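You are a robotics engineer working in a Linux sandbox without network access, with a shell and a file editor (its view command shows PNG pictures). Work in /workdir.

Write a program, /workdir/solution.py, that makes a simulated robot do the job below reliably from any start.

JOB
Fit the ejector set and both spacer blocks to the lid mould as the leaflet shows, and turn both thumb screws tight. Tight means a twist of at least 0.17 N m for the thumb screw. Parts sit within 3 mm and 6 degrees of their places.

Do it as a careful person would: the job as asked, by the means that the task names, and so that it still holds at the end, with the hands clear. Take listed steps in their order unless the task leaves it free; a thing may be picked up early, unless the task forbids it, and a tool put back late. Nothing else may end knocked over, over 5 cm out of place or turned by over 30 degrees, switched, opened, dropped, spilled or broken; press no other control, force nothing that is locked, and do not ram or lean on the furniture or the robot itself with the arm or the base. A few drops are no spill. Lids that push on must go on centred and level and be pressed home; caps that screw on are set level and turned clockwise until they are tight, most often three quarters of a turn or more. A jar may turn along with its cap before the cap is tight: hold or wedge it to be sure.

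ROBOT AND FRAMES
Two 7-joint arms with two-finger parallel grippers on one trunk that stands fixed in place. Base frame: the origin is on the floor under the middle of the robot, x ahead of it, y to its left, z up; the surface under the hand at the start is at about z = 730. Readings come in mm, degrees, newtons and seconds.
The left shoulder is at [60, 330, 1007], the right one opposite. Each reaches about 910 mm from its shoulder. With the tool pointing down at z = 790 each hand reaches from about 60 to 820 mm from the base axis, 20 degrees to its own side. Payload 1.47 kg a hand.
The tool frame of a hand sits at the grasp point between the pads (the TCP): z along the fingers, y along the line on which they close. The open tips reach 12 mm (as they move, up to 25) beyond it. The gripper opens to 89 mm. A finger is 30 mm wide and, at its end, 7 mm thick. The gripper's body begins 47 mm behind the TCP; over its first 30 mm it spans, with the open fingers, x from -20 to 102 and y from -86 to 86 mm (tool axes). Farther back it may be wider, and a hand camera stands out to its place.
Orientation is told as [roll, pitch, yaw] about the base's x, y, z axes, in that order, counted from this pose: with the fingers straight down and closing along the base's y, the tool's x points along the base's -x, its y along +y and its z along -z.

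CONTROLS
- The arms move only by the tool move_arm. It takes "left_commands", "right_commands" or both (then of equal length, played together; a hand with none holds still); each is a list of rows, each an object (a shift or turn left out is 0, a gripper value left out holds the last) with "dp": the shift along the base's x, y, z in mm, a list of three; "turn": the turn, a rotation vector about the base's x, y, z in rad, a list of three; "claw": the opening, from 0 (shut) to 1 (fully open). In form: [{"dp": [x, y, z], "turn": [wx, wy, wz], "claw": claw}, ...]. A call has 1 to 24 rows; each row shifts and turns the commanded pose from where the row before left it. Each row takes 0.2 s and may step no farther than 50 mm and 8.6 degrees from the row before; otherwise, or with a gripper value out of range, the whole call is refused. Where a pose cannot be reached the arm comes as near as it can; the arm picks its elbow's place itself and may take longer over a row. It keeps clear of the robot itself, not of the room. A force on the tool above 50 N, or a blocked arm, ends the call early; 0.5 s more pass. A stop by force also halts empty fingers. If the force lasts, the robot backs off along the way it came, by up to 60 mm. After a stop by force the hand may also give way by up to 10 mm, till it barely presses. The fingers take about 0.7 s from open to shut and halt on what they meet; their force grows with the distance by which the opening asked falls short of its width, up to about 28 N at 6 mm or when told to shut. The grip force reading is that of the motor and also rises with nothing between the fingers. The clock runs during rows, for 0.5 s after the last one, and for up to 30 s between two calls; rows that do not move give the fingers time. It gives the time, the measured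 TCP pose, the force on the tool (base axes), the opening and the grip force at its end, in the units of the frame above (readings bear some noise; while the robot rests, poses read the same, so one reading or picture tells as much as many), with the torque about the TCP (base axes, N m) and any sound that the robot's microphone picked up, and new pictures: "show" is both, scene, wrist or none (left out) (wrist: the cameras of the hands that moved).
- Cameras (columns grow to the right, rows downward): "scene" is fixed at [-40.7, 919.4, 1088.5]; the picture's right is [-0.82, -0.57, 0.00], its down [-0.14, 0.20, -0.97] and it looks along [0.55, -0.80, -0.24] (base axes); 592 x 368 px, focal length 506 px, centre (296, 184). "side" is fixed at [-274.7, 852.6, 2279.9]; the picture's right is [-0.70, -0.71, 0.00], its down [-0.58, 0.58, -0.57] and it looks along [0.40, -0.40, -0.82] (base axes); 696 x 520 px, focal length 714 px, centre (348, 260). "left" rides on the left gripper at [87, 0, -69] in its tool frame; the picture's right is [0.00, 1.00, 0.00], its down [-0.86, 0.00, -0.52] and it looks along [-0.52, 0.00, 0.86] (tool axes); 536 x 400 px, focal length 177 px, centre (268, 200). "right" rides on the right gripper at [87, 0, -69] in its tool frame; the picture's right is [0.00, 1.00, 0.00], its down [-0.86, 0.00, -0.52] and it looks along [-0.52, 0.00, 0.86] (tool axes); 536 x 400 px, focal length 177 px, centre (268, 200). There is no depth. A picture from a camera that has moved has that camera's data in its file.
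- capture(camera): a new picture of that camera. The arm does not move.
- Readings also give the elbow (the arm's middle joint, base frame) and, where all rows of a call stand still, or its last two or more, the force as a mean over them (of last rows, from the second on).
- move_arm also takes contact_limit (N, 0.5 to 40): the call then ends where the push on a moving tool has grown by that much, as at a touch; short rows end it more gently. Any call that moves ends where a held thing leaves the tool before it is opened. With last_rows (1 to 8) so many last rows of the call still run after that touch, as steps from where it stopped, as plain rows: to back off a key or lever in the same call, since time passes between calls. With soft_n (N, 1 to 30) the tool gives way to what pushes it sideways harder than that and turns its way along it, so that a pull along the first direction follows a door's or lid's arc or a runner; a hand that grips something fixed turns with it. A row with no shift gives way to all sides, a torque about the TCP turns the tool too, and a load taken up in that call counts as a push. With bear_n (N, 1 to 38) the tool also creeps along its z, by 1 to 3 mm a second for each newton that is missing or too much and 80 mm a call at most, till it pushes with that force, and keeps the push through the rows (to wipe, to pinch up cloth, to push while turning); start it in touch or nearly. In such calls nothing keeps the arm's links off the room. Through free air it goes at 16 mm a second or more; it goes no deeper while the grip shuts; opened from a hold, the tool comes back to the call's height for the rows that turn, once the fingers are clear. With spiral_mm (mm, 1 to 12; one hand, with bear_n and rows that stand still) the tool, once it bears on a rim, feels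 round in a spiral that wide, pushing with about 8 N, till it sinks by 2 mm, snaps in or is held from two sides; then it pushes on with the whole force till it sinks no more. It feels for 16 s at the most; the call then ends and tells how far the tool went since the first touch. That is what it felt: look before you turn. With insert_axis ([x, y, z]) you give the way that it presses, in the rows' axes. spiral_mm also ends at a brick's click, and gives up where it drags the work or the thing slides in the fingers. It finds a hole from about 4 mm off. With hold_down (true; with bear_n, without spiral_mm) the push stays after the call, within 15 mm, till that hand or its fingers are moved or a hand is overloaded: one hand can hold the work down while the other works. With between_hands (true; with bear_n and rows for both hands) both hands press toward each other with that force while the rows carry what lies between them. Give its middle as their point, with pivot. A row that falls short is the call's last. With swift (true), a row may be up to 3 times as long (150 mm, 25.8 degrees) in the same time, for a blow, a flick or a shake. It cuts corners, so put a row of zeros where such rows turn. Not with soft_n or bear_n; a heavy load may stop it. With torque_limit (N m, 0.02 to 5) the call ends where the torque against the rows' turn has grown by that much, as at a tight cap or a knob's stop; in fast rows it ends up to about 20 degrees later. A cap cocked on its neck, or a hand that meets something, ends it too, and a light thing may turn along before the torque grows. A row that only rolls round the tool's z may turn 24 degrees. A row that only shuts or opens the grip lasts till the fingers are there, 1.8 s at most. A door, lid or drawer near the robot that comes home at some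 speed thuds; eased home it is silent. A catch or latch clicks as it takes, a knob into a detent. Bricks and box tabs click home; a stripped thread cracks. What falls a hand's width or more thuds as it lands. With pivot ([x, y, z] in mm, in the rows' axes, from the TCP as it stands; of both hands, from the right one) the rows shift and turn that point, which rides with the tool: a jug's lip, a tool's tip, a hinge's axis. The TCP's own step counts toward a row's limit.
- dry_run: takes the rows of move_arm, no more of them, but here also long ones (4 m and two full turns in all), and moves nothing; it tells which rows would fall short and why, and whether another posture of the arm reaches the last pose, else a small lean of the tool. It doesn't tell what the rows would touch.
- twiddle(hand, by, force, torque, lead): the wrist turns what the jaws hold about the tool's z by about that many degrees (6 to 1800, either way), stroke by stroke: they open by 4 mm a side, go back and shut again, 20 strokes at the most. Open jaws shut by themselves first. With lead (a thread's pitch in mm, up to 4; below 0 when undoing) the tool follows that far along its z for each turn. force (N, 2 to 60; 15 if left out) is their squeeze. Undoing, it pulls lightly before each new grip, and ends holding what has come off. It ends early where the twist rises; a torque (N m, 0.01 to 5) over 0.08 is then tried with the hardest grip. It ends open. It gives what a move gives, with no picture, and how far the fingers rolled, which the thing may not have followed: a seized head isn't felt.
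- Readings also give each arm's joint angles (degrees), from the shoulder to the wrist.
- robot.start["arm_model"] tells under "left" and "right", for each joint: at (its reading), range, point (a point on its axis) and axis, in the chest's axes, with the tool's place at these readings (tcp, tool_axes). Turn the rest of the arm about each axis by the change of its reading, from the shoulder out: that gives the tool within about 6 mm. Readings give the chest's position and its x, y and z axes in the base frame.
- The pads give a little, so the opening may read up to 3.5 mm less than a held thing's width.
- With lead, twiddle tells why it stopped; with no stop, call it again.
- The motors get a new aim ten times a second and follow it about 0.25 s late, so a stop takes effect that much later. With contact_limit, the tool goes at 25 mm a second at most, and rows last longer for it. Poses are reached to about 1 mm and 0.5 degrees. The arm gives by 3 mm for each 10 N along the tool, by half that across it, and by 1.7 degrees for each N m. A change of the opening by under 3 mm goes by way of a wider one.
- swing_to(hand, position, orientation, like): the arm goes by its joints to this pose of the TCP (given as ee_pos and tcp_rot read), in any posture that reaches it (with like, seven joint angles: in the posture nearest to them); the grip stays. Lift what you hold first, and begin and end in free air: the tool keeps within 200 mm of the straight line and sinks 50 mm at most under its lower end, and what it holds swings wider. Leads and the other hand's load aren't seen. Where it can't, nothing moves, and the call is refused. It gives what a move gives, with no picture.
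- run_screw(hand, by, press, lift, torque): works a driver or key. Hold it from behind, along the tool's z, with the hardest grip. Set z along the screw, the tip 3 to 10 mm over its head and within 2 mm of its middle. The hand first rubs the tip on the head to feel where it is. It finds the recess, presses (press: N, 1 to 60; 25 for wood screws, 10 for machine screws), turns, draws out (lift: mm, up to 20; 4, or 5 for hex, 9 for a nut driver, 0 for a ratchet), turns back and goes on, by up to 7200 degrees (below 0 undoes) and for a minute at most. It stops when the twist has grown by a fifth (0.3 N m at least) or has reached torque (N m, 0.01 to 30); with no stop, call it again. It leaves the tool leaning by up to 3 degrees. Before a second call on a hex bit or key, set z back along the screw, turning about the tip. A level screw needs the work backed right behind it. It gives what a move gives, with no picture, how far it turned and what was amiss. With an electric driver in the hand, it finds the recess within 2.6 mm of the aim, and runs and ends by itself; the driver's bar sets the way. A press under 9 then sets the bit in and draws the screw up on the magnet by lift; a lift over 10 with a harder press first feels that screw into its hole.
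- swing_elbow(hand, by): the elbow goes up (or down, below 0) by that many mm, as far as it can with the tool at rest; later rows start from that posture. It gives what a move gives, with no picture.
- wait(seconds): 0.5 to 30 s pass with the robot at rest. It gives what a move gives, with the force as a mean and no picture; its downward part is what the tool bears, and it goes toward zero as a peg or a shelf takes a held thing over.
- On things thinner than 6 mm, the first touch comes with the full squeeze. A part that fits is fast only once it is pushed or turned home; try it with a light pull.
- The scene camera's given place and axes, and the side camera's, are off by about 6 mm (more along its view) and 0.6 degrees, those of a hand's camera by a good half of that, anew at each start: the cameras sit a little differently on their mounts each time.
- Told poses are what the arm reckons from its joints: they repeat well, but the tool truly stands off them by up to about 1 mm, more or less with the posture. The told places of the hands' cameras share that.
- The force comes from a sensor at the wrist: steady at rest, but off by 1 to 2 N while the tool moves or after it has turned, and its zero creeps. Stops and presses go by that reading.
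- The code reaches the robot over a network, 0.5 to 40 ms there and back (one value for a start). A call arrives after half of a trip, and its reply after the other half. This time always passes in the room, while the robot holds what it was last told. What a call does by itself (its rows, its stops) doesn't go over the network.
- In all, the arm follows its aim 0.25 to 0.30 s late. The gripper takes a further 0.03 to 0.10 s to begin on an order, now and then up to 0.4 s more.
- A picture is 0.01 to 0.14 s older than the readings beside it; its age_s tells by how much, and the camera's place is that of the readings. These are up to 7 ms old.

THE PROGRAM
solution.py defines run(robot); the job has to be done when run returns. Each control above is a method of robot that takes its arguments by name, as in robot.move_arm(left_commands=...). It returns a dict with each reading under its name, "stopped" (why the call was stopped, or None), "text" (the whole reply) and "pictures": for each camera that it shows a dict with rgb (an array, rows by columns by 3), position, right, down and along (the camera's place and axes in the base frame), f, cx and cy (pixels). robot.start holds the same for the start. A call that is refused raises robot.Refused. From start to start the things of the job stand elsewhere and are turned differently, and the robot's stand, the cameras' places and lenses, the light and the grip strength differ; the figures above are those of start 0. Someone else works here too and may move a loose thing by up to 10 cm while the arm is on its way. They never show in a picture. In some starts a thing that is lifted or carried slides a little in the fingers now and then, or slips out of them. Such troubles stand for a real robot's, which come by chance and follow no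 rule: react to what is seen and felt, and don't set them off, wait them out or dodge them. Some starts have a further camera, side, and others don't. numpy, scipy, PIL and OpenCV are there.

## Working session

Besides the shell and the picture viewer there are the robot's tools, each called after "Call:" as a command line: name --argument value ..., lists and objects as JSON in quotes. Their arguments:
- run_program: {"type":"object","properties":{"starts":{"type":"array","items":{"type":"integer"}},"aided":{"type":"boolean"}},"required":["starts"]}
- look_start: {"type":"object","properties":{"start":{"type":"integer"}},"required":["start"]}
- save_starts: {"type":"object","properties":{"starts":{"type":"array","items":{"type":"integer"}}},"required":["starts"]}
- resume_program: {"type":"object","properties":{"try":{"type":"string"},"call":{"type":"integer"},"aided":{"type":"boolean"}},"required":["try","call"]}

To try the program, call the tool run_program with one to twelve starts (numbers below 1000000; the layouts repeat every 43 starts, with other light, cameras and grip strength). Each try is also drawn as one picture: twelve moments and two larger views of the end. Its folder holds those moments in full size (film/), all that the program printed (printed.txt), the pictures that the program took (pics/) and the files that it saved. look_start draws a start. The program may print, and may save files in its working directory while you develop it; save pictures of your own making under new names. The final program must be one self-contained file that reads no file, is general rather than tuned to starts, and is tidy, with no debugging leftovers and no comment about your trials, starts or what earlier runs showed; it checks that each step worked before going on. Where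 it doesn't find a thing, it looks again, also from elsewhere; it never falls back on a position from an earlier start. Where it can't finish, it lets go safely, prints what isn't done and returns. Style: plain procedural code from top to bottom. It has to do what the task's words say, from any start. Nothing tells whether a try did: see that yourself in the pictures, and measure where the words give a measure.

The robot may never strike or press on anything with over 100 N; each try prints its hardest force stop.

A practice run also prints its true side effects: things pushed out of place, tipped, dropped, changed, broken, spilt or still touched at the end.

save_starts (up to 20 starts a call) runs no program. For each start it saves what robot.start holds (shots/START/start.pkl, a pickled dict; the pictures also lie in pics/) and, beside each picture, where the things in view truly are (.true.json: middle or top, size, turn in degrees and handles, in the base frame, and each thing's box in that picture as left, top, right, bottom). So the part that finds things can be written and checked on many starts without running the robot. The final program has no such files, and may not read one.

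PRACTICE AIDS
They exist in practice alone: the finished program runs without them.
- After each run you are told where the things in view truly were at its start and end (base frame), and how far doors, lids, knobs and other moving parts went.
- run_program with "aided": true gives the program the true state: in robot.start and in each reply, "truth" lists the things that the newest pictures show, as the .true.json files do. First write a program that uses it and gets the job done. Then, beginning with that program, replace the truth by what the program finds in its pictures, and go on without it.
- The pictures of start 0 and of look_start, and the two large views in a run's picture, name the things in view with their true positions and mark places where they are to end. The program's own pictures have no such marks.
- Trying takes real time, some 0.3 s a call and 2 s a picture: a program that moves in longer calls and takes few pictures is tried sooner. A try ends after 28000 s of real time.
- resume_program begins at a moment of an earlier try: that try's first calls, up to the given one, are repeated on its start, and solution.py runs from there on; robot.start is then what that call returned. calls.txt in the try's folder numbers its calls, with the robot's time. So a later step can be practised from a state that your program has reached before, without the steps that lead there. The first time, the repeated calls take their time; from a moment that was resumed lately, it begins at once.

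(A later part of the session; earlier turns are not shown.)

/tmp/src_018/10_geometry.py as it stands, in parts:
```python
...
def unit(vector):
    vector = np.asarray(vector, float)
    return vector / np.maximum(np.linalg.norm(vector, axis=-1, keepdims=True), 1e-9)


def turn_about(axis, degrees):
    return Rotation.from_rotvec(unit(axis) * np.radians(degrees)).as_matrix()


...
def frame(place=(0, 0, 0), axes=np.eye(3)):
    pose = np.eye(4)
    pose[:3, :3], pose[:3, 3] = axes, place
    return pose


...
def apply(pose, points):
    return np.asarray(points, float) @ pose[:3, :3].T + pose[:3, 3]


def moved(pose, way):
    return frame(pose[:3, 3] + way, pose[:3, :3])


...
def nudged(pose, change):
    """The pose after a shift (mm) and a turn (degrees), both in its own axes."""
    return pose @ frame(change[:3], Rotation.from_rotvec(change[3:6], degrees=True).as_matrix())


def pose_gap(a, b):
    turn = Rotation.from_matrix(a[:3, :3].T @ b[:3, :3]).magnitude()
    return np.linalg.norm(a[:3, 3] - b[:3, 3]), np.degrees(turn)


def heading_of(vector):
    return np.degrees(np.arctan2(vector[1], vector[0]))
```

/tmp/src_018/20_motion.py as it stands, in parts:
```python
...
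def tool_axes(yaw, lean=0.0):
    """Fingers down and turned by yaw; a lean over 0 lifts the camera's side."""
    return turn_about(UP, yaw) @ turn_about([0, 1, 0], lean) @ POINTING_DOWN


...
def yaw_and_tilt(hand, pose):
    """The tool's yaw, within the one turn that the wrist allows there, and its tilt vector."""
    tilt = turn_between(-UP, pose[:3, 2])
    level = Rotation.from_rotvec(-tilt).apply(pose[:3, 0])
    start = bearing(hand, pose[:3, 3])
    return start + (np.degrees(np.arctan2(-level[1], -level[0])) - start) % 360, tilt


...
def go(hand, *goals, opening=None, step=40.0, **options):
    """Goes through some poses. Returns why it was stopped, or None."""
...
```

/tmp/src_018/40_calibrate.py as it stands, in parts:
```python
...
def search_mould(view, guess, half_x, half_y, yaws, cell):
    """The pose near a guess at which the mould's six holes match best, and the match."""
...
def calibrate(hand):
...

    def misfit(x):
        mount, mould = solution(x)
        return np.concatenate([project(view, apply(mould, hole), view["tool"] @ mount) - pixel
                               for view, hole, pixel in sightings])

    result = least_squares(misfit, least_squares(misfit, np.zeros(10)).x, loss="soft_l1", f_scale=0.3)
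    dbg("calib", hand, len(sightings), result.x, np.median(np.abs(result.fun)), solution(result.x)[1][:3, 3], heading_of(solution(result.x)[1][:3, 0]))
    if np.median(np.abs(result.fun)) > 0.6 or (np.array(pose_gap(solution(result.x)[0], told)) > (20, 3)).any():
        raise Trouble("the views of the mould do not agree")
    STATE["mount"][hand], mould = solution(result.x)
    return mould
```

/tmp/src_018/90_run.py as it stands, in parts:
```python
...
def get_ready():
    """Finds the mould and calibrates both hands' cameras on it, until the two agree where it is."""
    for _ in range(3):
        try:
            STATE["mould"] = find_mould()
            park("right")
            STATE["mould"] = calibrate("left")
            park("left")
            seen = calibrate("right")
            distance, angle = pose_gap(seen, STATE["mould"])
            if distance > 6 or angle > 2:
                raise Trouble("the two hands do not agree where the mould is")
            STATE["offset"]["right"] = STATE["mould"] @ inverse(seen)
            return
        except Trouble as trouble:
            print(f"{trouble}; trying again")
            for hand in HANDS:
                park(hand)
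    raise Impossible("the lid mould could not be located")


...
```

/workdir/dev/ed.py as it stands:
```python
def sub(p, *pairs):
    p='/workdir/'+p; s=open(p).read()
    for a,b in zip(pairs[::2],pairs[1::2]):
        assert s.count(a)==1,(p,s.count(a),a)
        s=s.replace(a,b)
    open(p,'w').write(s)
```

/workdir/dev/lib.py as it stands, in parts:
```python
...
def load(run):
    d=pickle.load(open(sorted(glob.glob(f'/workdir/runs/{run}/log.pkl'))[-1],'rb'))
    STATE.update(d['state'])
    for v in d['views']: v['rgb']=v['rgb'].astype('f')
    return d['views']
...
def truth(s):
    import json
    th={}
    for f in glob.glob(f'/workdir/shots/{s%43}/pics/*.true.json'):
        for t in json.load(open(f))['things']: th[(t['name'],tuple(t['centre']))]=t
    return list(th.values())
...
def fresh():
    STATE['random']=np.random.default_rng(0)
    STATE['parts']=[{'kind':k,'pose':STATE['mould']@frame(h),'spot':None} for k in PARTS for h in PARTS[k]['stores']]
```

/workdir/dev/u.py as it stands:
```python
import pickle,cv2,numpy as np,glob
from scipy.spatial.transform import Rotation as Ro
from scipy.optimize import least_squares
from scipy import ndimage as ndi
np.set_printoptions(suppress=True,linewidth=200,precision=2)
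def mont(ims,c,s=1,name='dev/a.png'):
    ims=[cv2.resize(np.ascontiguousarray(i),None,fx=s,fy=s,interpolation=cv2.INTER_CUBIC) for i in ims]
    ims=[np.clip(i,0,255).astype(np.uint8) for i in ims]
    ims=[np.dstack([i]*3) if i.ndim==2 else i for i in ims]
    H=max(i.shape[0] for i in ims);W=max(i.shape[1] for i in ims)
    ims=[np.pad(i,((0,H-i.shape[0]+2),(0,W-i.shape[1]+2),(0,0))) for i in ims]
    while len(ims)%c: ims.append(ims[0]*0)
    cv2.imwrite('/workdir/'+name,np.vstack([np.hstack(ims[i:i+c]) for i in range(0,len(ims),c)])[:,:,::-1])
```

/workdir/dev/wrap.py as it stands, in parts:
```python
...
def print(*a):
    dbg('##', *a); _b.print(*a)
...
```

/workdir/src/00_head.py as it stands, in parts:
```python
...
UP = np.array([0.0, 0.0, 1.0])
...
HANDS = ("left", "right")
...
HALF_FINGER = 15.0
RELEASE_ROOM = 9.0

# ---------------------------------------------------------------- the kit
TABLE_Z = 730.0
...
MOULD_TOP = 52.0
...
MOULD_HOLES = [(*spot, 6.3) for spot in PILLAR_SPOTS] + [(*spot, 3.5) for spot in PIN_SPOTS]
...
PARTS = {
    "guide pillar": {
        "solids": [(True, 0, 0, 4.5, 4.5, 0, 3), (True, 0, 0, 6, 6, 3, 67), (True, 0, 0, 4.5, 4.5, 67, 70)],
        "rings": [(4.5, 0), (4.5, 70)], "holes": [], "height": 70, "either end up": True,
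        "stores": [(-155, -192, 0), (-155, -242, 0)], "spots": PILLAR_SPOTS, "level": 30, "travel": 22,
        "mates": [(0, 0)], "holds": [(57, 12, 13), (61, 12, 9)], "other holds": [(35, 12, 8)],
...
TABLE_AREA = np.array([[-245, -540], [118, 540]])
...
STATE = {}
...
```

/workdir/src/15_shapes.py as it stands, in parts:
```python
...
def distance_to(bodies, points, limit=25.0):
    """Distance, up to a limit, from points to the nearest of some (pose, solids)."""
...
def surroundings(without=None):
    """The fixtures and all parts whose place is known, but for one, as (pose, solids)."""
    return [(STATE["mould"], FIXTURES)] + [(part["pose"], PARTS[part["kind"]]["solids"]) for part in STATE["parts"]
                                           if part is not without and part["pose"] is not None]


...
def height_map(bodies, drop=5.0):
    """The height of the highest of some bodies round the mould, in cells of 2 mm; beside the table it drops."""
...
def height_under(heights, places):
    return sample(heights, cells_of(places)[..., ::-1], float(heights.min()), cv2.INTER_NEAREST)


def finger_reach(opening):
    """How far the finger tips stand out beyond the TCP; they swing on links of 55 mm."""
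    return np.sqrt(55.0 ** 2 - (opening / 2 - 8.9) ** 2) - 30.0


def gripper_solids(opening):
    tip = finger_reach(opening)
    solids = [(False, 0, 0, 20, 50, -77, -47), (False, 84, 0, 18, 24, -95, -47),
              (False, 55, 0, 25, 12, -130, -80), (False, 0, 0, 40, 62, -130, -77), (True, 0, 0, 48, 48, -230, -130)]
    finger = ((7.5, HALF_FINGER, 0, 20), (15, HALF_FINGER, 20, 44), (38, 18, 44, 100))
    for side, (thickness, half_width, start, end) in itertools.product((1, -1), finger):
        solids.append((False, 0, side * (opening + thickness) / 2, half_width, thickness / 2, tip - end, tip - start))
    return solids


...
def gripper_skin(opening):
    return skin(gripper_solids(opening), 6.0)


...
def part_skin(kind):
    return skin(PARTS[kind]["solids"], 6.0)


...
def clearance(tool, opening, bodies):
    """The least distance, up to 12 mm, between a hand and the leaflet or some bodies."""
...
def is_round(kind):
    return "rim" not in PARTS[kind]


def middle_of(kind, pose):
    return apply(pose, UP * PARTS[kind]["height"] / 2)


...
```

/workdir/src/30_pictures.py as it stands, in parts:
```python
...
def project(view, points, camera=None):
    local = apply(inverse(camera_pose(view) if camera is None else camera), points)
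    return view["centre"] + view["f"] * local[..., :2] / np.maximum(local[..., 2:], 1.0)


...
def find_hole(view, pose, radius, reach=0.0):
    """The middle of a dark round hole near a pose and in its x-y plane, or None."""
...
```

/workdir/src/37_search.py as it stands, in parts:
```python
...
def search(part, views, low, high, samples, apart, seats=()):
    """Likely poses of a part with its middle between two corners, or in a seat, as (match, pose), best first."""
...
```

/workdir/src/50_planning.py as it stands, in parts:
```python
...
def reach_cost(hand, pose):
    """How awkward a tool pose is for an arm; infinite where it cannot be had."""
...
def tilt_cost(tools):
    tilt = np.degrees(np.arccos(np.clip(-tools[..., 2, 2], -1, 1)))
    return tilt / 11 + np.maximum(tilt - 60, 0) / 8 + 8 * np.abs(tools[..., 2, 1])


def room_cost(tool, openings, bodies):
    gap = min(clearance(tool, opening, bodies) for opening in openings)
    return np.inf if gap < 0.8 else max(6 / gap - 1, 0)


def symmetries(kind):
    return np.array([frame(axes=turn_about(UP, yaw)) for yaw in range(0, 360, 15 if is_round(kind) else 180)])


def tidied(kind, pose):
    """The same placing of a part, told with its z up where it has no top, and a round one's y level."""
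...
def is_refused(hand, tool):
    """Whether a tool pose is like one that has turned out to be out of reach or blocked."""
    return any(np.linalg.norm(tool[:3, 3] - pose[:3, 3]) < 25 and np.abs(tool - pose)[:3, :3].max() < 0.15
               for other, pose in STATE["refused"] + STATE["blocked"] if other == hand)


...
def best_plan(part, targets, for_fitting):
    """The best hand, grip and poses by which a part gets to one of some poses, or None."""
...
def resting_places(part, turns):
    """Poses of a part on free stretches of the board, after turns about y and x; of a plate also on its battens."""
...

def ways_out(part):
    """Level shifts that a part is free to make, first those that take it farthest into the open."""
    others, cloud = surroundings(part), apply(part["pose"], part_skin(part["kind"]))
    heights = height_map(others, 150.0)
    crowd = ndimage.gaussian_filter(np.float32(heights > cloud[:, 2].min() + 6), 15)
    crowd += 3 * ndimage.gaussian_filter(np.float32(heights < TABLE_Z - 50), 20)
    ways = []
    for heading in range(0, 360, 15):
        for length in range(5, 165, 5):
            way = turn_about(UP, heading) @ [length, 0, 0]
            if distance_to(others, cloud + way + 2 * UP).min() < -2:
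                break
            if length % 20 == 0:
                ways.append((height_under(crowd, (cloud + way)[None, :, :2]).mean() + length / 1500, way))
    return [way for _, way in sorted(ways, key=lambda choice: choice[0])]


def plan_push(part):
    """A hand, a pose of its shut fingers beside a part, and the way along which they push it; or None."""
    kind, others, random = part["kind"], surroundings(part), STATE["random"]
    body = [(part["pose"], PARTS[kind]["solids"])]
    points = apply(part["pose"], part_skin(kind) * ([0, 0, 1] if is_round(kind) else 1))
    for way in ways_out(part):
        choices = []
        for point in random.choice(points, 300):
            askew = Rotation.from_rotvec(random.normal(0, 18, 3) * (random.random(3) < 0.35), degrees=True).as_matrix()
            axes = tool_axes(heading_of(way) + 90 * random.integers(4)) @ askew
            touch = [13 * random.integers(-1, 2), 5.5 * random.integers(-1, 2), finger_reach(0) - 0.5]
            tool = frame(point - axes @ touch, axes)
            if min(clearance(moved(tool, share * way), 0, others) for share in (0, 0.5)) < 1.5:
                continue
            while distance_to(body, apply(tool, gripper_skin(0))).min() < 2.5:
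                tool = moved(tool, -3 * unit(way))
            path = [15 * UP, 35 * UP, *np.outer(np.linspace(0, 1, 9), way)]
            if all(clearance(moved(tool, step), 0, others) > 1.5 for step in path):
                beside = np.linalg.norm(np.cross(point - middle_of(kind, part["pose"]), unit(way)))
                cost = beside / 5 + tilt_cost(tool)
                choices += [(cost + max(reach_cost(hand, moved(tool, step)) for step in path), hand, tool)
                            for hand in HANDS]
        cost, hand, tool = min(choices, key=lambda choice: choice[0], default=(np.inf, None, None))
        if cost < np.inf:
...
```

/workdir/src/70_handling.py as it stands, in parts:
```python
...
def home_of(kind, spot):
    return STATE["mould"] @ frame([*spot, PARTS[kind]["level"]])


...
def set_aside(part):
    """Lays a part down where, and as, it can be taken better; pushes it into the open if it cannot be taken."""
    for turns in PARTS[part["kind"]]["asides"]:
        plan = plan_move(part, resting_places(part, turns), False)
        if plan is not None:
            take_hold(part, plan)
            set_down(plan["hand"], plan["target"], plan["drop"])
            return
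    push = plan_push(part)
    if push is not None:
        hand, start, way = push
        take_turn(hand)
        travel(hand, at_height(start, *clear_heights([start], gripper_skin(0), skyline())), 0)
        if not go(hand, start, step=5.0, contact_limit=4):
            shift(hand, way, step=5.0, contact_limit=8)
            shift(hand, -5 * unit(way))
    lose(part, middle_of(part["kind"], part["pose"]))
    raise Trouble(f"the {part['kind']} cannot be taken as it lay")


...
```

View /tmp/a.png

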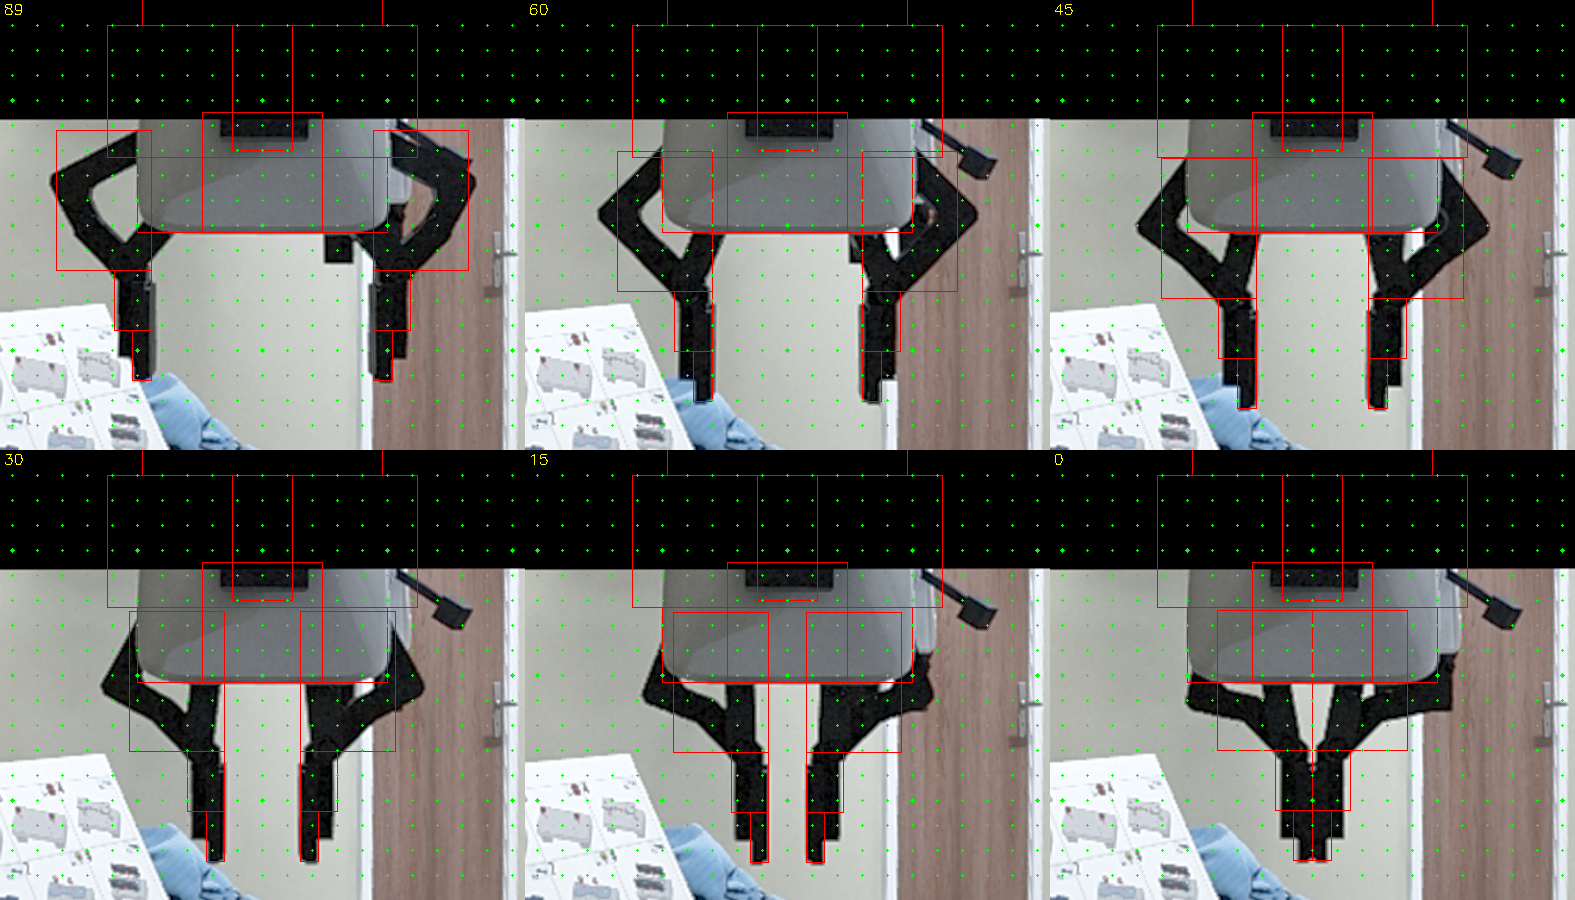

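```bash
cd /workdir && cat dev/tplan.py; ls -d runs/*_start33 runs/*_start76 runs/*_start19 runs/*_start62 2>/dev/null; python3 - <<'E'
exec(open('dev/lib.py').read())
for s in (33,19): print([(t['name'],t['centre'],t['yaw']) for t in truth(s) if t['name'] in('spacer block','lid mould','spring sleeve')])
import re,collections
full=collections.defaultdict(list)
for d in glob.glob('runs/*_start*'):
    try: n=sum(1 for l in open(d+'/calls.txt') if 'twiddle' in l)
    except: continue
    if n>=4: full[int(d.split('start')[1])%43].append(d[5:8])
print('layouts never run in full:',[l for l in range(43) if l not in full])
E
grep -E "^(=====|engage|push|press|seated|hold|entry|plan)" runs/030_start841572/log.txt | cut -c1-110 | head -90
```

```text
exec(open('/workdir/dev/lib.py').read())
import time
def dbg(*a): print('    ',*[round(x,2) if isinstance(x,float) else x for x in a[1:]])
def plan_move(part,targets,ff):
    STATE['refused']=[];t=time.time()
    p=best_plan(part,targets,ff) if len(targets) else None
    if time.time()-t>3: print('      took',round(time.time()-t))
    return p
def route(part,home):
    for i in range(4):
        p=plan_move(part,home@symmetries(part['kind']),True)
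        if p: return
        for up in PARTS[part['kind']]['asides']:
            p=plan_move(part,resting_places(part,up),False)
            if p: part['pose']=tidied(part['kind'],p['target']);print('     aside',up,(p['target'][:3,3]-STATE['mould'][:3,3]).round());break
        else: print('     STUCK');return
if __name__=='__main__':
  for r in sys.argv[1:]:
    load(r);print(r)
    for kind,sh in PARTS.items():
        for spot in sh['spots']:
            home=home_of(kind,spot)
            part=min([p for p in STATE['parts'] if p['kind']==kind and p['spot'] is None],key=lambda o:pose_gap(o['pose'],home)[0])
            out=[];d0=dbg
            def dbg(*a): out.append(a)
            route(part,home);dbg=d0
            if len(out)>1 or out[0][2]>6: [dbg(*a) for a in out]
            part['pose']=home;part['spot']=spot
runs/015_start19
runs/017_start33
runs/020_start76
[('spring sleeve', [442.0, 248.0, 752.0], -126.0), ('spacer block', [343.0, 300.0, 766.0], 78.0), ('spring sleeve', [366.0, 153.0, 752.0], 84.0), ('spacer block', [546.0, -85.0, 766.0], 179.0), ('lid mould', [548.0, 55.0, 774.0], -90.0)]
[('spring sleeve', [364.0, 304.0, 740.0], 19.0), ('spacer block', [559.0, 352.0, 766.0], 98.0), ('spring sleeve', [410.0, 97.0, 752.0], 110.0), ('spacer block', [558.0, -356.0, 766.0], -101.0), ('lid mould', [598.0, 5.0, 774.0], -90.0)]
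layouts never run in full: [11, 12, 14, 15]
===== guide pillar (0, 78)
plan guide pillar 2.06 ('left', 12, 36, 0, [0.0, 0.0, 68.9], [(119, [0.0, -0.0, 0.0]), (119, [0.0, -0.0, 0.0])
hold 0.49 0.49 0.0 [0.54] [0.22, -0.33, -0.07] 0.15
engage [0.0, 0.0, 0.0] [-0.82, -0.34, 0.0] depth 0.81 True
engage [0.0, 0.0, 0.0] [-1.14, -0.5, 0.0] depth 0.81 True
engage [0.2, 0.01, 0.0] [-0.2, -0.42, 0.0] depth 0.61 True
engage [0.18, 0.53, 0.0] [-0.44, 0.77, -0.0] depth 0.81 True
engage [0.18, 0.53, 0.0] [-0.76, 0.6, -0.0] depth 0.81 True
engage [0.83, 0.34, 0.0] [0.63, 0.04, 0.0] depth 0.91 True
engage [0.83, 0.34, 0.0] [0.63, 0.04, 0.0] depth 1.01 True
engage [0.14, 1.5, 0.0] [0.1, 1.36, 0.0] depth 1.11 True
engage [0.14, 1.5, 0.0] [-0.09, 1.24, 0.0] depth 1.11 True
engage [0.28, -1.44, -0.0] [0.59, -1.7, 0.0] depth 0.81 True
engage [0.28, -1.44, -0.0] [-0.09, -1.89, 0.0] depth 0.81 True
engage [1.54, 0.29, -0.0] [2.23, 0.84, 0.0] depth 3.11 True
engage [1.54, 0.29, -0.0] [2.49, 0.7, 0.0] depth 6.91 False
push -0.81 [0.91, 0.71, 0.0] False
===== guide pillar (0, -78)
plan guide pillar 0.16 ('right', 12, 36, 0, [0.0, 0.0, 68.9], [(194, [0.0, -0.0, 0.0]), (194, [0.0, -0.0, 0.0]
hold 0.47 0.47 0.0 [0.68] [-0.22, -0.15, -0.0] 0.23
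engage [0.0, 0.0, 0.0] [0.52, 0.36, -0.0] depth 6.68 False
push 0.22 [0.15, -0.07, -0.0] False
===== spring sleeve (0, 78)
plan spring sleeve 2.44 ('left', 25, 49, 0, [0.0, 0.0, 32.9], [(120, [-0.0, -0.0, 0.0]), (119, [0.0, -0.0, 0.0
entry [[-1.37, 0.53]]
hold 0.66 0.66 0.0 [0.66] [0.12, -0.18, -0.03] 0.53
engage [0.0, 0.0, 0.0] [-0.26, 0.46, -0.0] depth 6.64 False
push -0.94 [0.42, 0.39, -0.0] False
===== spring sleeve (0, -78)
plan spring sleeve 8.12 ('left', 25, 33, 0, [0.0, 0.0, 32.9], [(87, [-0.0, -0.0, 0.0]), (89, [0.0, -0.0, 0.0])
entry [[-0.02, 0.1]]
hold 0.6 0.6 0.0 [0.61] [0.07, -0.57, -0.12] 0.83
engage [0.0, 0.0, 0.0] [0.17, -0.23, -0.0] depth 6.07 False
push 0.73 [0.02, -0.41, -0.0] False
===== pin plate (0, 0)
plan pin plate 2.11 ('left', 44, 68, 0, [0.0, 0.0, 17.4], [(89, [0.0, -0.0, 0.0]), (89, [0.0, -0.0, 0.0])])
entry [[-1.22, 0.55], [0.94, 0.46]]
hold 0.63 0.63 0.0 [0.77] [0.11, -0.73, 0.22] 0.69
engage [0.0, 0.0, 0.0] [-0.19, -0.16, 0.36] depth 6.8 False
push 0.49 [0.22, 0.17, 1.44] False
===== ejector pin (26, -48)
plan ejector pin 3.19 ('right', 10, 34, 22, [0.0, 0.0, 80.9], [(239, [0.0, -0.0, 0.0]), (239, [0.0, -0.0, 0.0]
entry [[1.24, 1.63]]
hold 0.82 0.82 0.0 [0.84] [0.05, 0.41, -0.03] 0.25
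engage [0.0, 0.0, 0.0] [-0.02, -0.35, -0.0] depth 7.12 False
push 19.78 [-1.31, 1.12, -0.0] True
push -1.52 [0.43, -1.14, -0.0] False
press ejector pin 0.45
seated [0.03999999910593033]
===== ejector pin (26, 48)
plan ejector pin 0.49 ('left', 10, 34, 22, [0.0, 0.0, 80.9], [(164, [0.0, -0.0, 0.0]), (164, [0.0, -0.0, 0.0])
entry [[-0.35, 1.65]]
hold 0.58 0.58 0.0 [0.86] [-0.17, -1.4, -0.04] 1.05
engage [0.0, 0.0, 0.0] [0.1, 0.11, 0.0] depth -0.92 True
engage [-0.48, -0.18, 0.0] [-0.51, -0.03, 0.0] depth 6.98 False
push -1.48 [0.25, -0.38, 0.0] False
press ejector pin 0.77
seated [0.07000000029802322]
===== ejector pin (-26, -48)
plan ejector pin 1.07 ('left', 10, 34, 22, [0.0, 0.0, 80.9], [(179, [0.0, -0.0, 0.0]), (179, [0.0, -0.0, 0.0])
entry [[1.22, 0.77]]
hold 0.38 0.38 0.0 [0.79] [-0.06, -0.51, 0.01] 0.37
engage [0.0, 0.0, 0.0] [0.24, -0.04, 0.0] depth -0.79 True
engage [-0.61, 0.44, 0.0] [-1.13, -0.24, 0.0] depth 7.41 False
push 0.89 [-1.01, 0.44, 0.0] False
press ejector pin 0.87
seated [0.05999999865889549]
===== ejector pin (-26, 48)
plan ejector pin 0.47 ('left', 10, 34, 22, [0.0, 0.0, 80.9], [(179, [0.0, -0.0, 0.0]), (179, [0.0, -0.0, 0.0])
entry [[-0.36, 0.79]]
hold 0.31 0.31 0.0 [0.75] [-0.15, -0.41, 0.04] 0.27
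engage [0.0, 0.0, 0.0] [-0.13, 0.51, -0.0] depth -0.35 True
engage [0.11, -0.43, 0.0] [-0.92, -0.31, -0.0] depth -0.05 True
engage [0.55, -0.48, -0.0] [0.45, -0.11, -0.0] depth 0.25 True
engage [0.27, -1.15, 0.0] [0.32, -1.0, -0.0] depth 0.35 True
engage [-0.21, 1.22, -0.0] [-0.33, 1.25, -0.0] depth -0.55 True
engage [1.03, 0.51, 0.0] [0.69, 0.57, -0.0] depth -0.45 True
engage [1.54, -0.58, 0.0] [1.02, -1.12, -0.0] depth 0.55 True
engage [-0.26, -1.8, -0.0] [-0.33, -1.45, -0.0] depth 7.05 False
push -1.75 [-0.39, -0.54, -0.0] False
press ejector pin 0.57
seated [0.03999999910593033]
===== back plate (0, 0)
plan back plate 5.38 ('right', 44, 68, 6, [0.0, 0.0, 24.9], [(269, [0.0, -0.0, 0.0]), (269, [0.0, -0.0, 0.0])]
entry [[1.89, 0.55], [-1.63, 1.2]]
hold 0.79 0.79 0.0 [0.8] [0.06, 0.18, -0.2] 0.21
engage [0.0, 0.0, 0.0] [-0.23, -0.17, 0.61] depth 0.14 True
engage [0.1, 0.14, -0.12] [0.63, 0.41, -0.48] depth 6.74 False
push -1.94 [0.01, 0.55, 1.28] False
press back plate 0.55
```

```bash
cd /workdir && cat runs/017_start33/printed.txt | cut -c1-150; cat > dev/tcal.py <<'E'
exec(open('/workdir/dev/lib.py').read())
def sight(V,hand):
    S=[]
    for v in V:
        near=search_mould(v,STATE['mould'],15,15,range(-4,5),1.0)[1]
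        for x,y,r in MOULD_HOLES:
            h=find_hole(v,near@frame([x,y,MOULD_TOP]),r,reach=8)
            if h is not None:S.append((v,[x,y,MOULD_TOP],project(v,h)))
    return S
np.set_printoptions(precision=2,suppress=True,linewidth=200)
for run in sys.argv[1:]:
  A=load(run)
  for hand in HANDS:
    VV=[v for v in A if 'calibrate' in v['stack'] and v['hand']==hand]
    for k in range(0,len(VV),8):
      S=sight(VV[k:k+8],hand);told=STATE['mount'][hand];rough=STATE['mould']
      for name,idx in (('flat',[0,1,2,3,4,5,6,7,8,11]),('tilt',range(12)),('tilt+f',range(13))):
        def mis(p):
            x=np.zeros(13);x[list(idx)]=p
            m,M=nudged(told,x[:6]),nudged(rough,x[6:12])
            return np.concatenate([v['centre']+(project(v,apply(M,h),v['tool']@m)-v['centre'])*(1+x[12]/100)-px for v,h,px in S])
        r=least_squares(mis,np.zeros(len(idx)),loss='soft_l1',f_scale=.3);x=np.zeros(13);x[list(idx)]=r.x;M=nudged(rough,x[6:12])
        print(run[4:],hand[0],'%-6s'%name,'rms %.2f'%np.sqrt(np.mean(r.fun**2)),x[:6],apply(M,[0,0,52]),Rotation.from_matrix(M[:3,:3]).as_rotvec(degrees=True),x[12:])
E
python3 dev/tcal.py 030_start841572 030_start866647 028_start29 028_start63
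```

```text
the spring sleeve left the fingers; trying again
the ejector pin left the fingers; trying again
the ejector pin left the fingers; trying again
the fingers met something at the ejector pin; trying again
the fingers met something at the ejector pin; trying again
the fingers met something at the ejector pin; trying again
the fingers met something at the ejector pin; trying again
the fingers met something at the ejector pin; trying again
the fingers met something at the ejector pin; trying again
the fingers met something at the ejector pin; trying again
the fingers met something at the ejector pin; trying again
the fingers met something at the ejector pin; trying again
Stopping: one ejector pin could not be fitted. Not fitted: ejector pin, ejector pin, ejector pin, back plate, thumb screw, thumb screw, spacer block, 
start841572 l flat   rms 0.42 [-0.29  0.96 -0.43  0.17  0.12 -0.01] [596.85   1.39 798.04] [ 0.   0.  -1.1] [0.]
start841572 l tilt   rms 0.40 [-0.41  0.96 -0.4   0.18  0.15  0.03] [596.85   1.44 798.02] [-0.16 -0.39 -1.09] [0.]
start841572 l tilt+f rms 0.40 [-0.41  0.98 -0.26  0.18  0.15  0.03] [596.85   1.44 798.06] [-0.17 -0.4  -1.09] [-0.15]
start841572 l flat   rms 0.42 [-0.71  1.33 -0.66  0.25  0.26  0.06] [596.84   1.47 798.26] [ 0.   0.  -1.1] [0.]
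start841572 l tilt   rms 0.40 [-0.88  1.31 -0.63  0.26  0.31  0.11] [596.83   1.53 798.22] [-0.21 -0.47 -1.09] [0.]
start841572 l tilt+f rms 0.40 [-0.89  1.29 -0.79  0.25  0.32  0.11] [596.83   1.53 798.18] [-0.21 -0.46 -1.09] [0.16]
start841572 l flat   rms 0.48 [-0.  0. -0.  0.  0.  0.] [596.87   1.5  797.26] [ 0.    0.   -1.17] [0.]
start841572 l tilt   rms 0.48 [-0.12  0.02  0.01  0.01  0.04  0.04] [596.86   1.53 797.26] [-0.14 -0.21 -1.16] [0.]
start841572 l tilt+f rms 0.47 [-0.11 -0.06 -0.36 -0.    0.04  0.02] [596.86   1.53 797.14] [-0.12 -0.21 -1.16] [0.38]
start841572 r flat   rms 0.13 [-0.25  0.38 -0.31  0.07  0.07  0.13] [598.07   5.92 794.02] [0.   0.   0.11] [0.]
start841572 r tilt   rms 0.13 [-0.27  0.41 -0.3   0.08  0.08  0.13] [598.06   5.92 794.02] [-0.03 -0.18  0.11] [0.]
start841572 r tilt+f rms 0.13 [-0.27  0.41 -0.33  0.08  0.08  0.13] [598.06   5.92 794.01] [-0.03 -0.18  0.11] [0.03]
start841572 r flat   rms 0.23 [-0.11 -0.04  0.05 -0.03  0.02 -0.04] [597.96   5.96 793.59] [0.   0.   0.18] [0.]
start841572 r tilt   rms 0.22 [ 0.07 -0.07  0.05 -0.04 -0.03 -0.09] [597.95   5.91 793.57] [ 0.2  -0.09  0.17] [0.]
start841572 r tilt+f rms 0.22 [ 0.08 -0.11 -0.15 -0.04 -0.03 -0.09] [597.95   5.91 793.51] [ 0.2  -0.07  0.17] [0.19]
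start841572 r flat   rms 0.13 [ 0.  0. -0. -0. -0. -0.] [598.05   5.92 793.57] [0.   0.   0.14] [0.]
start841572 r tilt   rms 0.13 [ 0.13  0.01  0.    0.   -0.04 -0.04] [598.05   5.9  793.58] [ 0.14 -0.12  0.13] [0.]
start841572 r tilt+f rms 0.13 [ 0.13 -0.02 -0.15 -0.   -0.04 -0.04] [598.05   5.9  793.54] [ 0.14 -0.11  0.13] [0.14]
start866647 l flat   rms 0.15 [ 0. -0. -0. -0. -0.  0.] [548.31 105.62 794.19] [0.   0.   0.12] [0.]
start866647 l tilt   rms 0.15 [-0.02 -0.   -0.   -0.    0.01  0.01] [548.31 105.63 794.19] [-0.02  0.03  0.12] [0.]
start866647 l tilt+f rms 0.15 [-0.02  0.04  0.2   0.    0.01  0.  ] [548.31 105.63 794.26] [-0.02  0.03  0.12] [-0.21]
start866647 r flat   rms 0.13 [-0. -0. -0. -0.  0.  0.] [548.12 105.34 793.4 ] [0.   0.   0.05] [0.]
start866647 r tilt   rms 0.13 [ 0.01  0.01 -0.    0.   -0.   -0.01] [548.12 105.34 793.4 ] [ 0.02 -0.06  0.05] [0.]
start866647 r tilt+f rms 0.13 [ 0.01  0.01 -0.1   0.   -0.   -0.01] [548.11 105.34 793.4 ] [ 0.02 -0.07  0.05] [0.09]
start29 l flat   rms 0.17 [ 0.  0.  0.  0. -0. -0.] [548.25 -44.96 794.02] [0.   0.   0.01] [0.]
start29 l tilt   rms 0.16 [-0.13 -0.04 -0.01 -0.01  0.04  0.04] [548.25 -44.92 794.01] [-0.14 -0.06  0.  ] [0.]
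start29 l tilt+f rms 0.16 [-0.14 -0.05  0.27 -0.02  0.05  0.05] [548.25 -44.92 794.04] [-0.16 -0.04  0.  ] [-0.27]
start29 r flat   rms 0.12 [ 0. -0.  0.  0. -0.  0.] [547.26 -44.08 793.45] [0.   0.   0.08] [0.]
start29 r tilt   rms 0.11 [ 0.02 -0.01 -0.   -0.   -0.01 -0.  ] [547.27 -44.09 793.45] [0.02 0.11 0.08] [0.]
start29 r tilt+f rms 0.11 [ 0.02 -0.    0.07 -0.   -0.01 -0.  ] [547.27 -44.09 793.47] [0.02 0.11 0.08] [-0.07]
start63 l flat   rms 0.14 [-0.02  0.02  0.    0.01  0.01  0.  ] [647.83 -44.95 793.65] [ 0.    0.   -0.05] [0.]
start63 l tilt   rms 0.14 [ 0.01  0.03  0.01  0.01 -0.   -0.01] [647.83 -44.96 793.65] [ 0.04 -0.04 -0.05] [0.]
start63 l tilt+f rms 0.13 [-0.01  0.17  0.35  0.04 -0.   -0.  ] [647.83 -44.95 793.78] [ 0.03 -0.04 -0.05] [-0.34]
start63 r flat   rms 0.10 [-0.  0. -0.  0.  0. -0.] [647.5  -44.59 793.02] [0.   0.   0.15] [0.]
start63 r tilt   rms 0.10 [-0.09 -0.01 -0.01 -0.01  0.03  0.03] [647.51 -44.57 793.02] [-0.1   0.1   0.15] [0.]
start63 r tilt+f rms 0.10 [-0.09 -0.02 -0.02 -0.01  0.03  0.03] [647.51 -44.57 793.02] [-0.1   0.1   0.15] [0.01]
```

```bash
cd /workdir && cp -r src /tmp/src_v2 && python3 - <<'E'
exec(open('dev/ed.py').read())
sub('src/15_shapes.py',
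'''    finger = ((7.5, HALF_FINGER, 0, 20), (15, HALF_FINGER, 20, 44), (38, 18, 44, 100))
    for side, (thickness, half_width, start, end) in itertools.product((1, -1), finger):
''','''    for side, (thickness, half_width, start, end) in itertools.product((1, -1), FINGER_PIECES):
''')
sub('src/00_head.py','RELEASE_ROOM = 9.0\n','''# A finger and its links, as (thickness from the pad's face, half width, from and to how far behind the tip).
FINGER_PIECES = [(7.5, HALF_FINGER, 0, 20), (12.5, 10, 9.5, 20), (13.5, HALF_FINGER, 20, 44),
                 (25, 18, 44, 54), (38, 18, 54, 100), (51, 12, 61, 90)]
RELEASE_ROOM = 9.0
''')
sub('src/90_run.py','distance > 6 or angle > 2','distance > 20 or angle > 5')
sub('src/40_calibrate.py','np.median(np.abs(result.fun)) > 0.6 or','np.median(np.abs(result.fun)) > 1.0 or')
E
cat > dev/tplan43.py <<'E'
import sys
exec(open('/workdir/dev/lib.py').read())
import time
OUT=[]
def dbg(*a): OUT.append(a)
def plan_move(part,targets,ff):
    STATE['refused']=[]
    return best_plan(part,targets,ff) if len(targets) else None
def route(part,home):
    for i in range(6):
        p=plan_move(part,home@symmetries(part['kind']),True)
        if p: return True
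        for up in PARTS[part['kind']]['asides']:
            p=plan_move(part,resting_places(part,up),False)
            if p: part['pose']=tidied(part['kind'],p['target']);break
        else:
            t=time.time();p=plan_push(part);OUT.append(('took',time.time()-t))
            if p is None: break
            part['pose']=moved(part['pose'],p[2]-4*unit(p[2]))
    OUT.append(('STUCK',))
def setup(s):
    T=truth(s);m=[t for t in T if t['name']=='lid mould'][0]
    STATE['mould']=frame([*m['centre'][:2],742]);fresh()
    for t in T:
        if t['name'] in('spacer block','spring sleeve'):
            STATE['parts'].append({'kind':t['name'],'spot':None,'pose':frame(np.array(t['centre'])-UP*PARTS[t['name']]['height']/2,turn_about(UP,t['yaw']+90))})
    return len(STATE['parts'])
def show(): print('   ',*[' '.join(str(np.round(x,1).tolist() if isinstance(x,(float,np.ndarray)) else x) for x in a) for a in OUT if a[-1] is not None],sep='\n      ',flush=True)
if __name__=='__main__':
  for s in map(int,sys.argv[1:]):
    n=setup(s);costs=[]
    for kind,sh in PARTS.items():
        for spot in sh['spots']:
            home=home_of(kind,spot);c=[p for p in STATE['parts'] if p['kind']==kind and p['spot'] is None]
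            if not c: continue
            part=min(c,key=lambda o:pose_gap(o['pose'],home)[0])
            OUT.clear();route(part,home);costs.append(round(OUT[0][2]))
            if len(OUT)>1 or OUT[0][2]>9: show()
            part['pose']=home;part['spot']=spot
    print(s,n,costs,flush=True)
E
(timeout 570 python3 dev/tplan43.py $(seq 0 21) > /tmp/p1.txt 2>&1 &  timeout 570 python3 dev/tplan43.py $(seq 22 42) > /tmp/p2.txt 2>&1; wait); cat /tmp/p1.txt /tmp/p2.txt | grep -v '^ *$' | cut -c1-170
```

```text
0 14 [1, 1, 2, 3, 2, 0, 0, 0, 0, 5, 2, 1, 2, 2]
1 14 [2, 1, 2, 5, 2, 1, 0, 1, 0, 5, 1, 1, 1, 1]
2 14 [1, 1, 3, 8, 2, 1, 1, 2, 2, 4, 3, 2, 1, 1]
3 14 [2, 0, 2, 2, 2, 3, 0, 1, 0, 4, 2, 0, 3, 1]
4 14 [1, 1, 3, 3, 2, 2, 1, 1, 0, 5, 2, 2, 2, 1]
5 14 [1, 1, 2, 3, 2, 0, 0, 0, 0, 5, 2, 1, 4, 1]
6 14 [1, 1, 2, 3, 2, 0, 0, 0, 0, 5, 2, 1, 1, 2]
7 14 [1, 0, 3, 7, 3, 1, 1, 2, 1, 4, 1, 0, 1, 3]
8 14 [1, 0, 2, 3, 2, 1, 0, 1, 0, 4, 1, 0, 1, 1]
9 14 [2, 1, 2, 3, 2, 1, 0, 1, 0, 5, 1, 1, 3, 2]
10 14 [1, 1, 3, 2, 2, 1, 1, 2, 2, 4, 3, 2, 1, 2]
11 14 [1, 1, 2, 3, 2, 1, 1, 2, 2, 4, 3, 2, 1, 1]
12 14 [1, 1, 2, 2, 2, 1, 1, 2, 2, 4, 3, 2, 2, 1]
      plan spring sleeve 9.8 ('left', 25, 49, 0, [5.7, 0.0, 35.1], [(192, [-3.0, 15.0, 0.0]), (195, [-4.0, 14.0, 0.0])])
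13 14 [1, 0, 10, 6, 2, 2, 1, 1, 1, 4, 1, 0, 1, 2]
14 14 [1, 0, 3, 5, 3, 1, 1, 2, 1, 4, 1, 0, 2, 2]
15 14 [1, 1, 3, 8, 2, 0, 0, 0, 0, 5, 2, 1, 1, 2]
      plan spring sleeve 14.2 ('right', 25, 49, 0, [-0.9, 0.0, 33.8], [(353, [2.0, 15.0, -0.0]), (300, [13.0, 8.0, -0.0])])
16 14 [1, 0, 14, 3, 2, 1, 0, 1, 0, 4, 1, 0, 4, 2]
17 14 [1, 0, 9, 8, 3, 2, 1, 3, 1, 4, 1, 0, 6, 1]
      plan spring sleeve 9.1 ('right', 25, 49, 0, [10.7, 0.0, 30.7], [(183, [1.0, -15.0, 0.0]), (180, [-0.0, -15.0, 0.0])])
18 14 [1, 0, 2, 9, 2, 1, 0, 1, 0, 4, 1, 0, 1, 2]
19 14 [2, 0, 2, 8, 2, 3, 0, 1, 0, 4, 2, 0, 3, 1]
20 14 [4, 0, 3, 2, 5, 3, 4, 5, 1, 4, 2, 0, 6, 2]
21 14 [1, 0, 3, 2, 2, 1, 0, 1, 0, 4, 1, 0, 1, 3]
22 14 [1, 1, 4, 5, 2, 2, 1, 1, 0, 5, 2, 2, 1, 2]
23 14 [1, 1, 2, 3, 2, 0, 0, 0, 0, 5, 2, 1, 1, 2]
      plan spring sleeve 13.0 ('left', 25, 49, 0, [-5.7, 0.0, 35.1], [(0, [0.0, 15.0, -0.0]), (75, [-14.0, 4.0, 0.0])])
24 14 [1, 0, 13, 3, 2, 1, 1, 1, 1, 4, 1, 0, 1, 1]
25 14 [1, 1, 2, 3, 2, 0, 0, 0, 0, 5, 2, 1, 5, 1]
26 14 [1, 0, 2, 3, 2, 1, 0, 1, 0, 4, 1, 0, 2, 2]
27 14 [2, 1, 2, 5, 2, 1, 0, 1, 0, 5, 1, 1, 1, 1]
Traceback (most recent call last):
  File "/workdir/dev/tplan43.py", line 31, in <module>
    n=setup(s);costs=[]
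  File "/workdir/dev/tplan43.py", line 22, in setup
    T=truth(s);m=[t for t in T if t['name']=='lid mould'][0]
                 ~~~~~~~~~~~~~~~~~~~~~~~~~~~~~~~~~~~~~~~~^^^
IndexError: list index out of range
```

```bash
cd /workdir && python3 - <<'E'
exec(open('dev/ed.py').read())
s=open('src/50_planning.py').read()
i=s.index('def ways_out(part)')
s=s[:i]+'''def ways_out(part):
    """Level shifts that a part is free to make, as (cost, way); first those that take it farthest into the open."""
    others, cloud = surroundings(part), apply(part["pose"], part_skin(part["kind"]))
    heights = height_map(others, 150.0)
    crowd = ndimage.gaussian_filter(np.float32(heights > cloud[:, 2].min() + 6), 15)
    crowd += 3 * ndimage.gaussian_filter(np.float32(heights < TABLE_Z - 50), 20)
    ways = []
    for heading in range(0, 360, 15):
        for length in range(5, 165, 5):
            way = turn_about(UP, heading) @ [length, 0, 0]
            if distance_to(others, cloud + way + 2 * UP).min() < -2:
                break
            if length % 20 == 0:
                ways.append((60 * height_under(crowd, (cloud + way)[None, :, :2]).mean() + length / 25, way))
    return sorted(ways, key=lambda choice: choice[0])


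def pushes_along(part, way):
    """Poses from which shut fingers push a part along a way, as (cost, hand, pose); best in line with its middle."""
    kind, others, random = part["kind"], surroundings(part), STATE["random"]
    body, cloud = [(part["pose"], PARTS[kind]["solids"])], part_skin(kind)
    inside = np.clip(cloud, cloud.min(0) + 3, cloud.max(0) - 3) * ([0, 0, 1] if is_round(kind) else 1)
    choices = []
    for point in random.choice(apply(part["pose"], inside), 300):
        askew = Rotation.from_rotvec(random.normal(0, 18, 3) * (random.random(3) < 0.35), degrees=True).as_matrix()
        axes = tool_axes(heading_of(way) + 90 * random.integers(4)) @ askew
        touch = [13 * random.integers(-1, 2), 5.5 * random.integers(-1, 2), finger_reach(0) - 0.5]
        tool = frame(point - axes @ touch, axes)
        if min(clearance(moved(tool, share * way), 0, others) for share in (0, 0.5)) < 1.5:
            continue
        while (gap := distance_to(body, apply(tool, gripper_skin(0))).min()) < 3:
            tool = moved(tool, min(gap - 3, -1) * unit(way))
        path = [15 * UP, 35 * UP, *np.outer(np.linspace(0, 1, 9), way)]
        if all(clearance(moved(tool, step), 0, others) > 1.5 for step in path):
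            beside = np.linalg.norm(np.cross(point - middle_of(kind, part["pose"]), unit(way)))
            cost = beside / 5 + tilt_cost(tool) + room_cost(tool, (0,), others)
            choices += [(cost + max(reach_cost(hand, moved(tool, step)) for step in path), hand, tool)
                        for hand in HANDS if not is_refused(hand, tool)]
    return choices


def plan_push(part):
    """A hand, a pose of its shut fingers beside a part, and the way along which they push it; or None."""
    least, plan = np.inf, None
    for bound, way in ways_out(part):
        if bound > least - 3:
            break
        for cost, hand, tool in pushes_along(part, way):
            if bound + cost < least:
                least, plan = bound + cost, (hand, tool, way)
    dbg("pushplan", part["kind"], least, plan and (plan[0], plan[2].round().tolist(), (plan[1][:3, 3] - STATE["mould"][:3, 3]).round().tolist(), plan[1][:3, 2].round(1).tolist(), round(yaw_and_tilt(plan[0], plan[1])[0])))
    return plan


'''
open('src/50_planning.py','w').write(s)
sub('src/70_handling.py','''        if not go(hand, start, step=5.0, contact_limit=4):
            shift''','''        if go(hand, start, step=5.0, contact_limit=4):
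            STATE["blocked"].append((hand, start))
        else:
            shift''')
sub('dev/tplan43.py',"""m=[t for t in T if t['name']=='lid mould'][0]
    STATE['mould']=frame([*m['centre'][:2],742])""","""m=[t for t in T if t['name']=='pin plate'][0]
    STATE['mould']=frame([m['centre'][0]-50,m['centre'][1]-270,742])""")
E
(timeout 570 python3 dev/tplan43.py 33 28 29 30 31 32 34 > /tmp/p1.txt 2>&1 &  timeout 570 python3 dev/tplan43.py $(seq 35 42) > /tmp/p2.txt 2>&1; wait); cat /tmp/p1.txt /tmp/p2.txt | grep -v '^ *$' | cut -c1-170; cat dev/tmoved.py
```

```text
      pushplan spacer block 10.3 ('right', [-58.0, -16.0, 0.0], [109.0, -132.0, 61.0], [0.0, 0.0, -1.0], 276)
      took 56.1
      plan spacer block 3.9 ('left', 22, 36, 0, [0.0, 0.0, 47.0], [(179, [0.0, -0.0, 0.0]), (90, [0.0, -0.0, 0.0])])
33 14 [2, 1, 2, 3, 2, 1, 0, 1, 0, 5, 1, 1, 34, 1]
28 14 [1, 0, 2, 3, 2, 1, 0, 1, 0, 4, 1, 0, 1, 1]
29 14 [1, 0, 3, 3, 2, 2, 1, 1, 1, 4, 1, 0, 2, 1]
30 14 [1, 1, 2, 2, 2, 0, 0, 0, 0, 5, 2, 1, 5, 1]
31 14 [2, 1, 2, 3, 2, 1, 0, 1, 0, 5, 1, 1, 2, 1]
32 14 [1, 1, 6, 3, 2, 1, 1, 2, 2, 4, 3, 2, 1, 2]
34 14 [1, 0, 8, 2, 2, 2, 1, 1, 1, 4, 1, 0, 1, 1]
35 14 [2, 1, 2, 3, 2, 1, 0, 1, 0, 5, 1, 1, 3, 2]
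      plan spring sleeve 9.0 ('left', 25, 49, 0, [4.9, 0.0, 32.2], [(183, [1.0, -15.0, 0.0]), (150, [-7.0, -13.0, 0.0])])
36 14 [4, 0, 3, 9, 5, 3, 4, 5, 1, 4, 2, 0, 7, 2]
37 14 [1, 0, 2, 9, 2, 1, 0, 1, 0, 4, 1, 0, 1, 2]
38 14 [1, 0, 2, 2, 2, 1, 0, 1, 0, 4, 1, 0, 2, 1]
39 14 [1, 0, 8, 2, 3, 1, 1, 2, 1, 4, 1, 0, 2, 2]
40 14 [1, 1, 3, 4, 2, 0, 0, 0, 0, 5, 2, 1, 5, 1]
41 14 [2, 1, 3, 8, 2, 2, 1, 2, 1, 4, 2, 2, 1, 7]
42 14 [1, 1, 2, 3, 2, 2, 1, 1, 0, 5, 2, 2, 2, 2]
exec(open('/workdir/dev/lib.py').read())
for d in sorted(sum([glob.glob(f'/workdir/runs/{p}_start*/log.pkl') for p in sys.argv[1:]],[])):
    D=pickle.load(open(d,'rb'));last={}
    for i,v in enumerate(D['views']):
        tr=v['truth'] or [];tr=tr['things'] if isinstance(tr,dict) else tr
        if i==0 and d.endswith('010_start10/log.pkl'): print(tr[0])
        for k in PARTS:
            T=[t for t in tr if t['name']==k]
            if len(T)<len(PARTS[k]['spots']): continue
            for j,t in enumerate(T):
                c=np.array(t['centre'])
                if (k,j) in last and np.linalg.norm(c-last[k,j][0])>4 and abs(c[2]-last[k,j][0][2])<1 and 'find' not in v['stack']:
                    print(d.split('/')[3],k,'views',last[k,j][1],i,v['tag'],last[k,j][0],c)
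                last[k,j]=(c,i)
```

```bash
cd /workdir && grep -h "^seated" runs/0{18,28,30}_*/log.txt | sed 's/seated //' | python3 -c "
import sys
print(' '.join(str([round(x,2) for x in eval(l)]) for l in sys.stdin))"; ls runs/029_start866647/pics | grep png | tail -n +48 | tr '\n' ' '; cat > dev/tmem.py <<'E'
exec(open('/workdir/dev/lib.py').read())
import resource,tracemalloc
V=load('030_start866647');fresh()
rss=lambda:resource.getrusage(0).ru_maxrss//1024
ov=[v for v in V if 'survey' in v['stack']];del V
print(len(ov),rss())
p={'kind':'spacer block','pose':None,'spot':None};STATE['parts'].append(p)
c=STATE['mould'][:2,3]
tracemalloc.start()
search(p,ov,c+TABLE_AREA[0],c+TABLE_AREA[1],250000,40);print([x>>20 for x in tracemalloc.get_traced_memory()]);tracemalloc.reset_peak()
search(p,ov[:3],c+TABLE_AREA[0],c+TABLE_AREA[1],30000,8);print([x>>20 for x in tracemalloc.get_traced_memory()])
E
python3 dev/tmem.py
```

```text
[0.09] [0.12] [0.05] [0.06] [0.06] [0.05] [0.04] [0.02] [0.03] [0.04] [0.07] [0.04] [0.06] [0.06] [0.05] [0.05] [0.07] [0.05] [0.06] [0.05] [0.05] [0.06] [0.05] [0.04] [0.06] [0.03] [0.04] [0.03] [0.06] [0.04] [0.06] [0.07] [0.04] [0.03] [0.03] [0.02] [0.03] [0.05] [0.06] [0.04] [0.05] [0.04] [0.06] [0.03] [0.1] [0.13] [0.04] [0.04] [0.02] [0.06] [0.07] [0.05] [0.04] [0.2, 0.41, 0.38] [0.07] [0.04] [0.05] [0.04] [0.05] [0.07] [0.04] [0.04] [0.07] [0.06] [0.04] [0.05] [0.11] [0.05] [0.08]
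191_right.png 199_left.png 208_left.png 217_left.png 225_right.png 233_right.png 243_right.png 251_left.png 260_left.png 268_left.png 273_left.png 283_left.png 299_left.png 304_left.png 314_left.png 327_left.png 332_left.png 334_left.png 336_left.png 344_left.png 348_left.png 351_left.png 353_left.png 361_left.png 366_left.png 377_left.png 392_left.png 398_left.png 407_left.png 423_left.png 430_right.png 440_right.png 454_right.png 462_left.png 472_left.png 514_left.png 521_right.png 531_right.png 553_right.png 559_right.png 568_right.png 577_right.png 584_left.png 593_left.png 603_left.png 8 302
[26, 260]
[26, 96]
```

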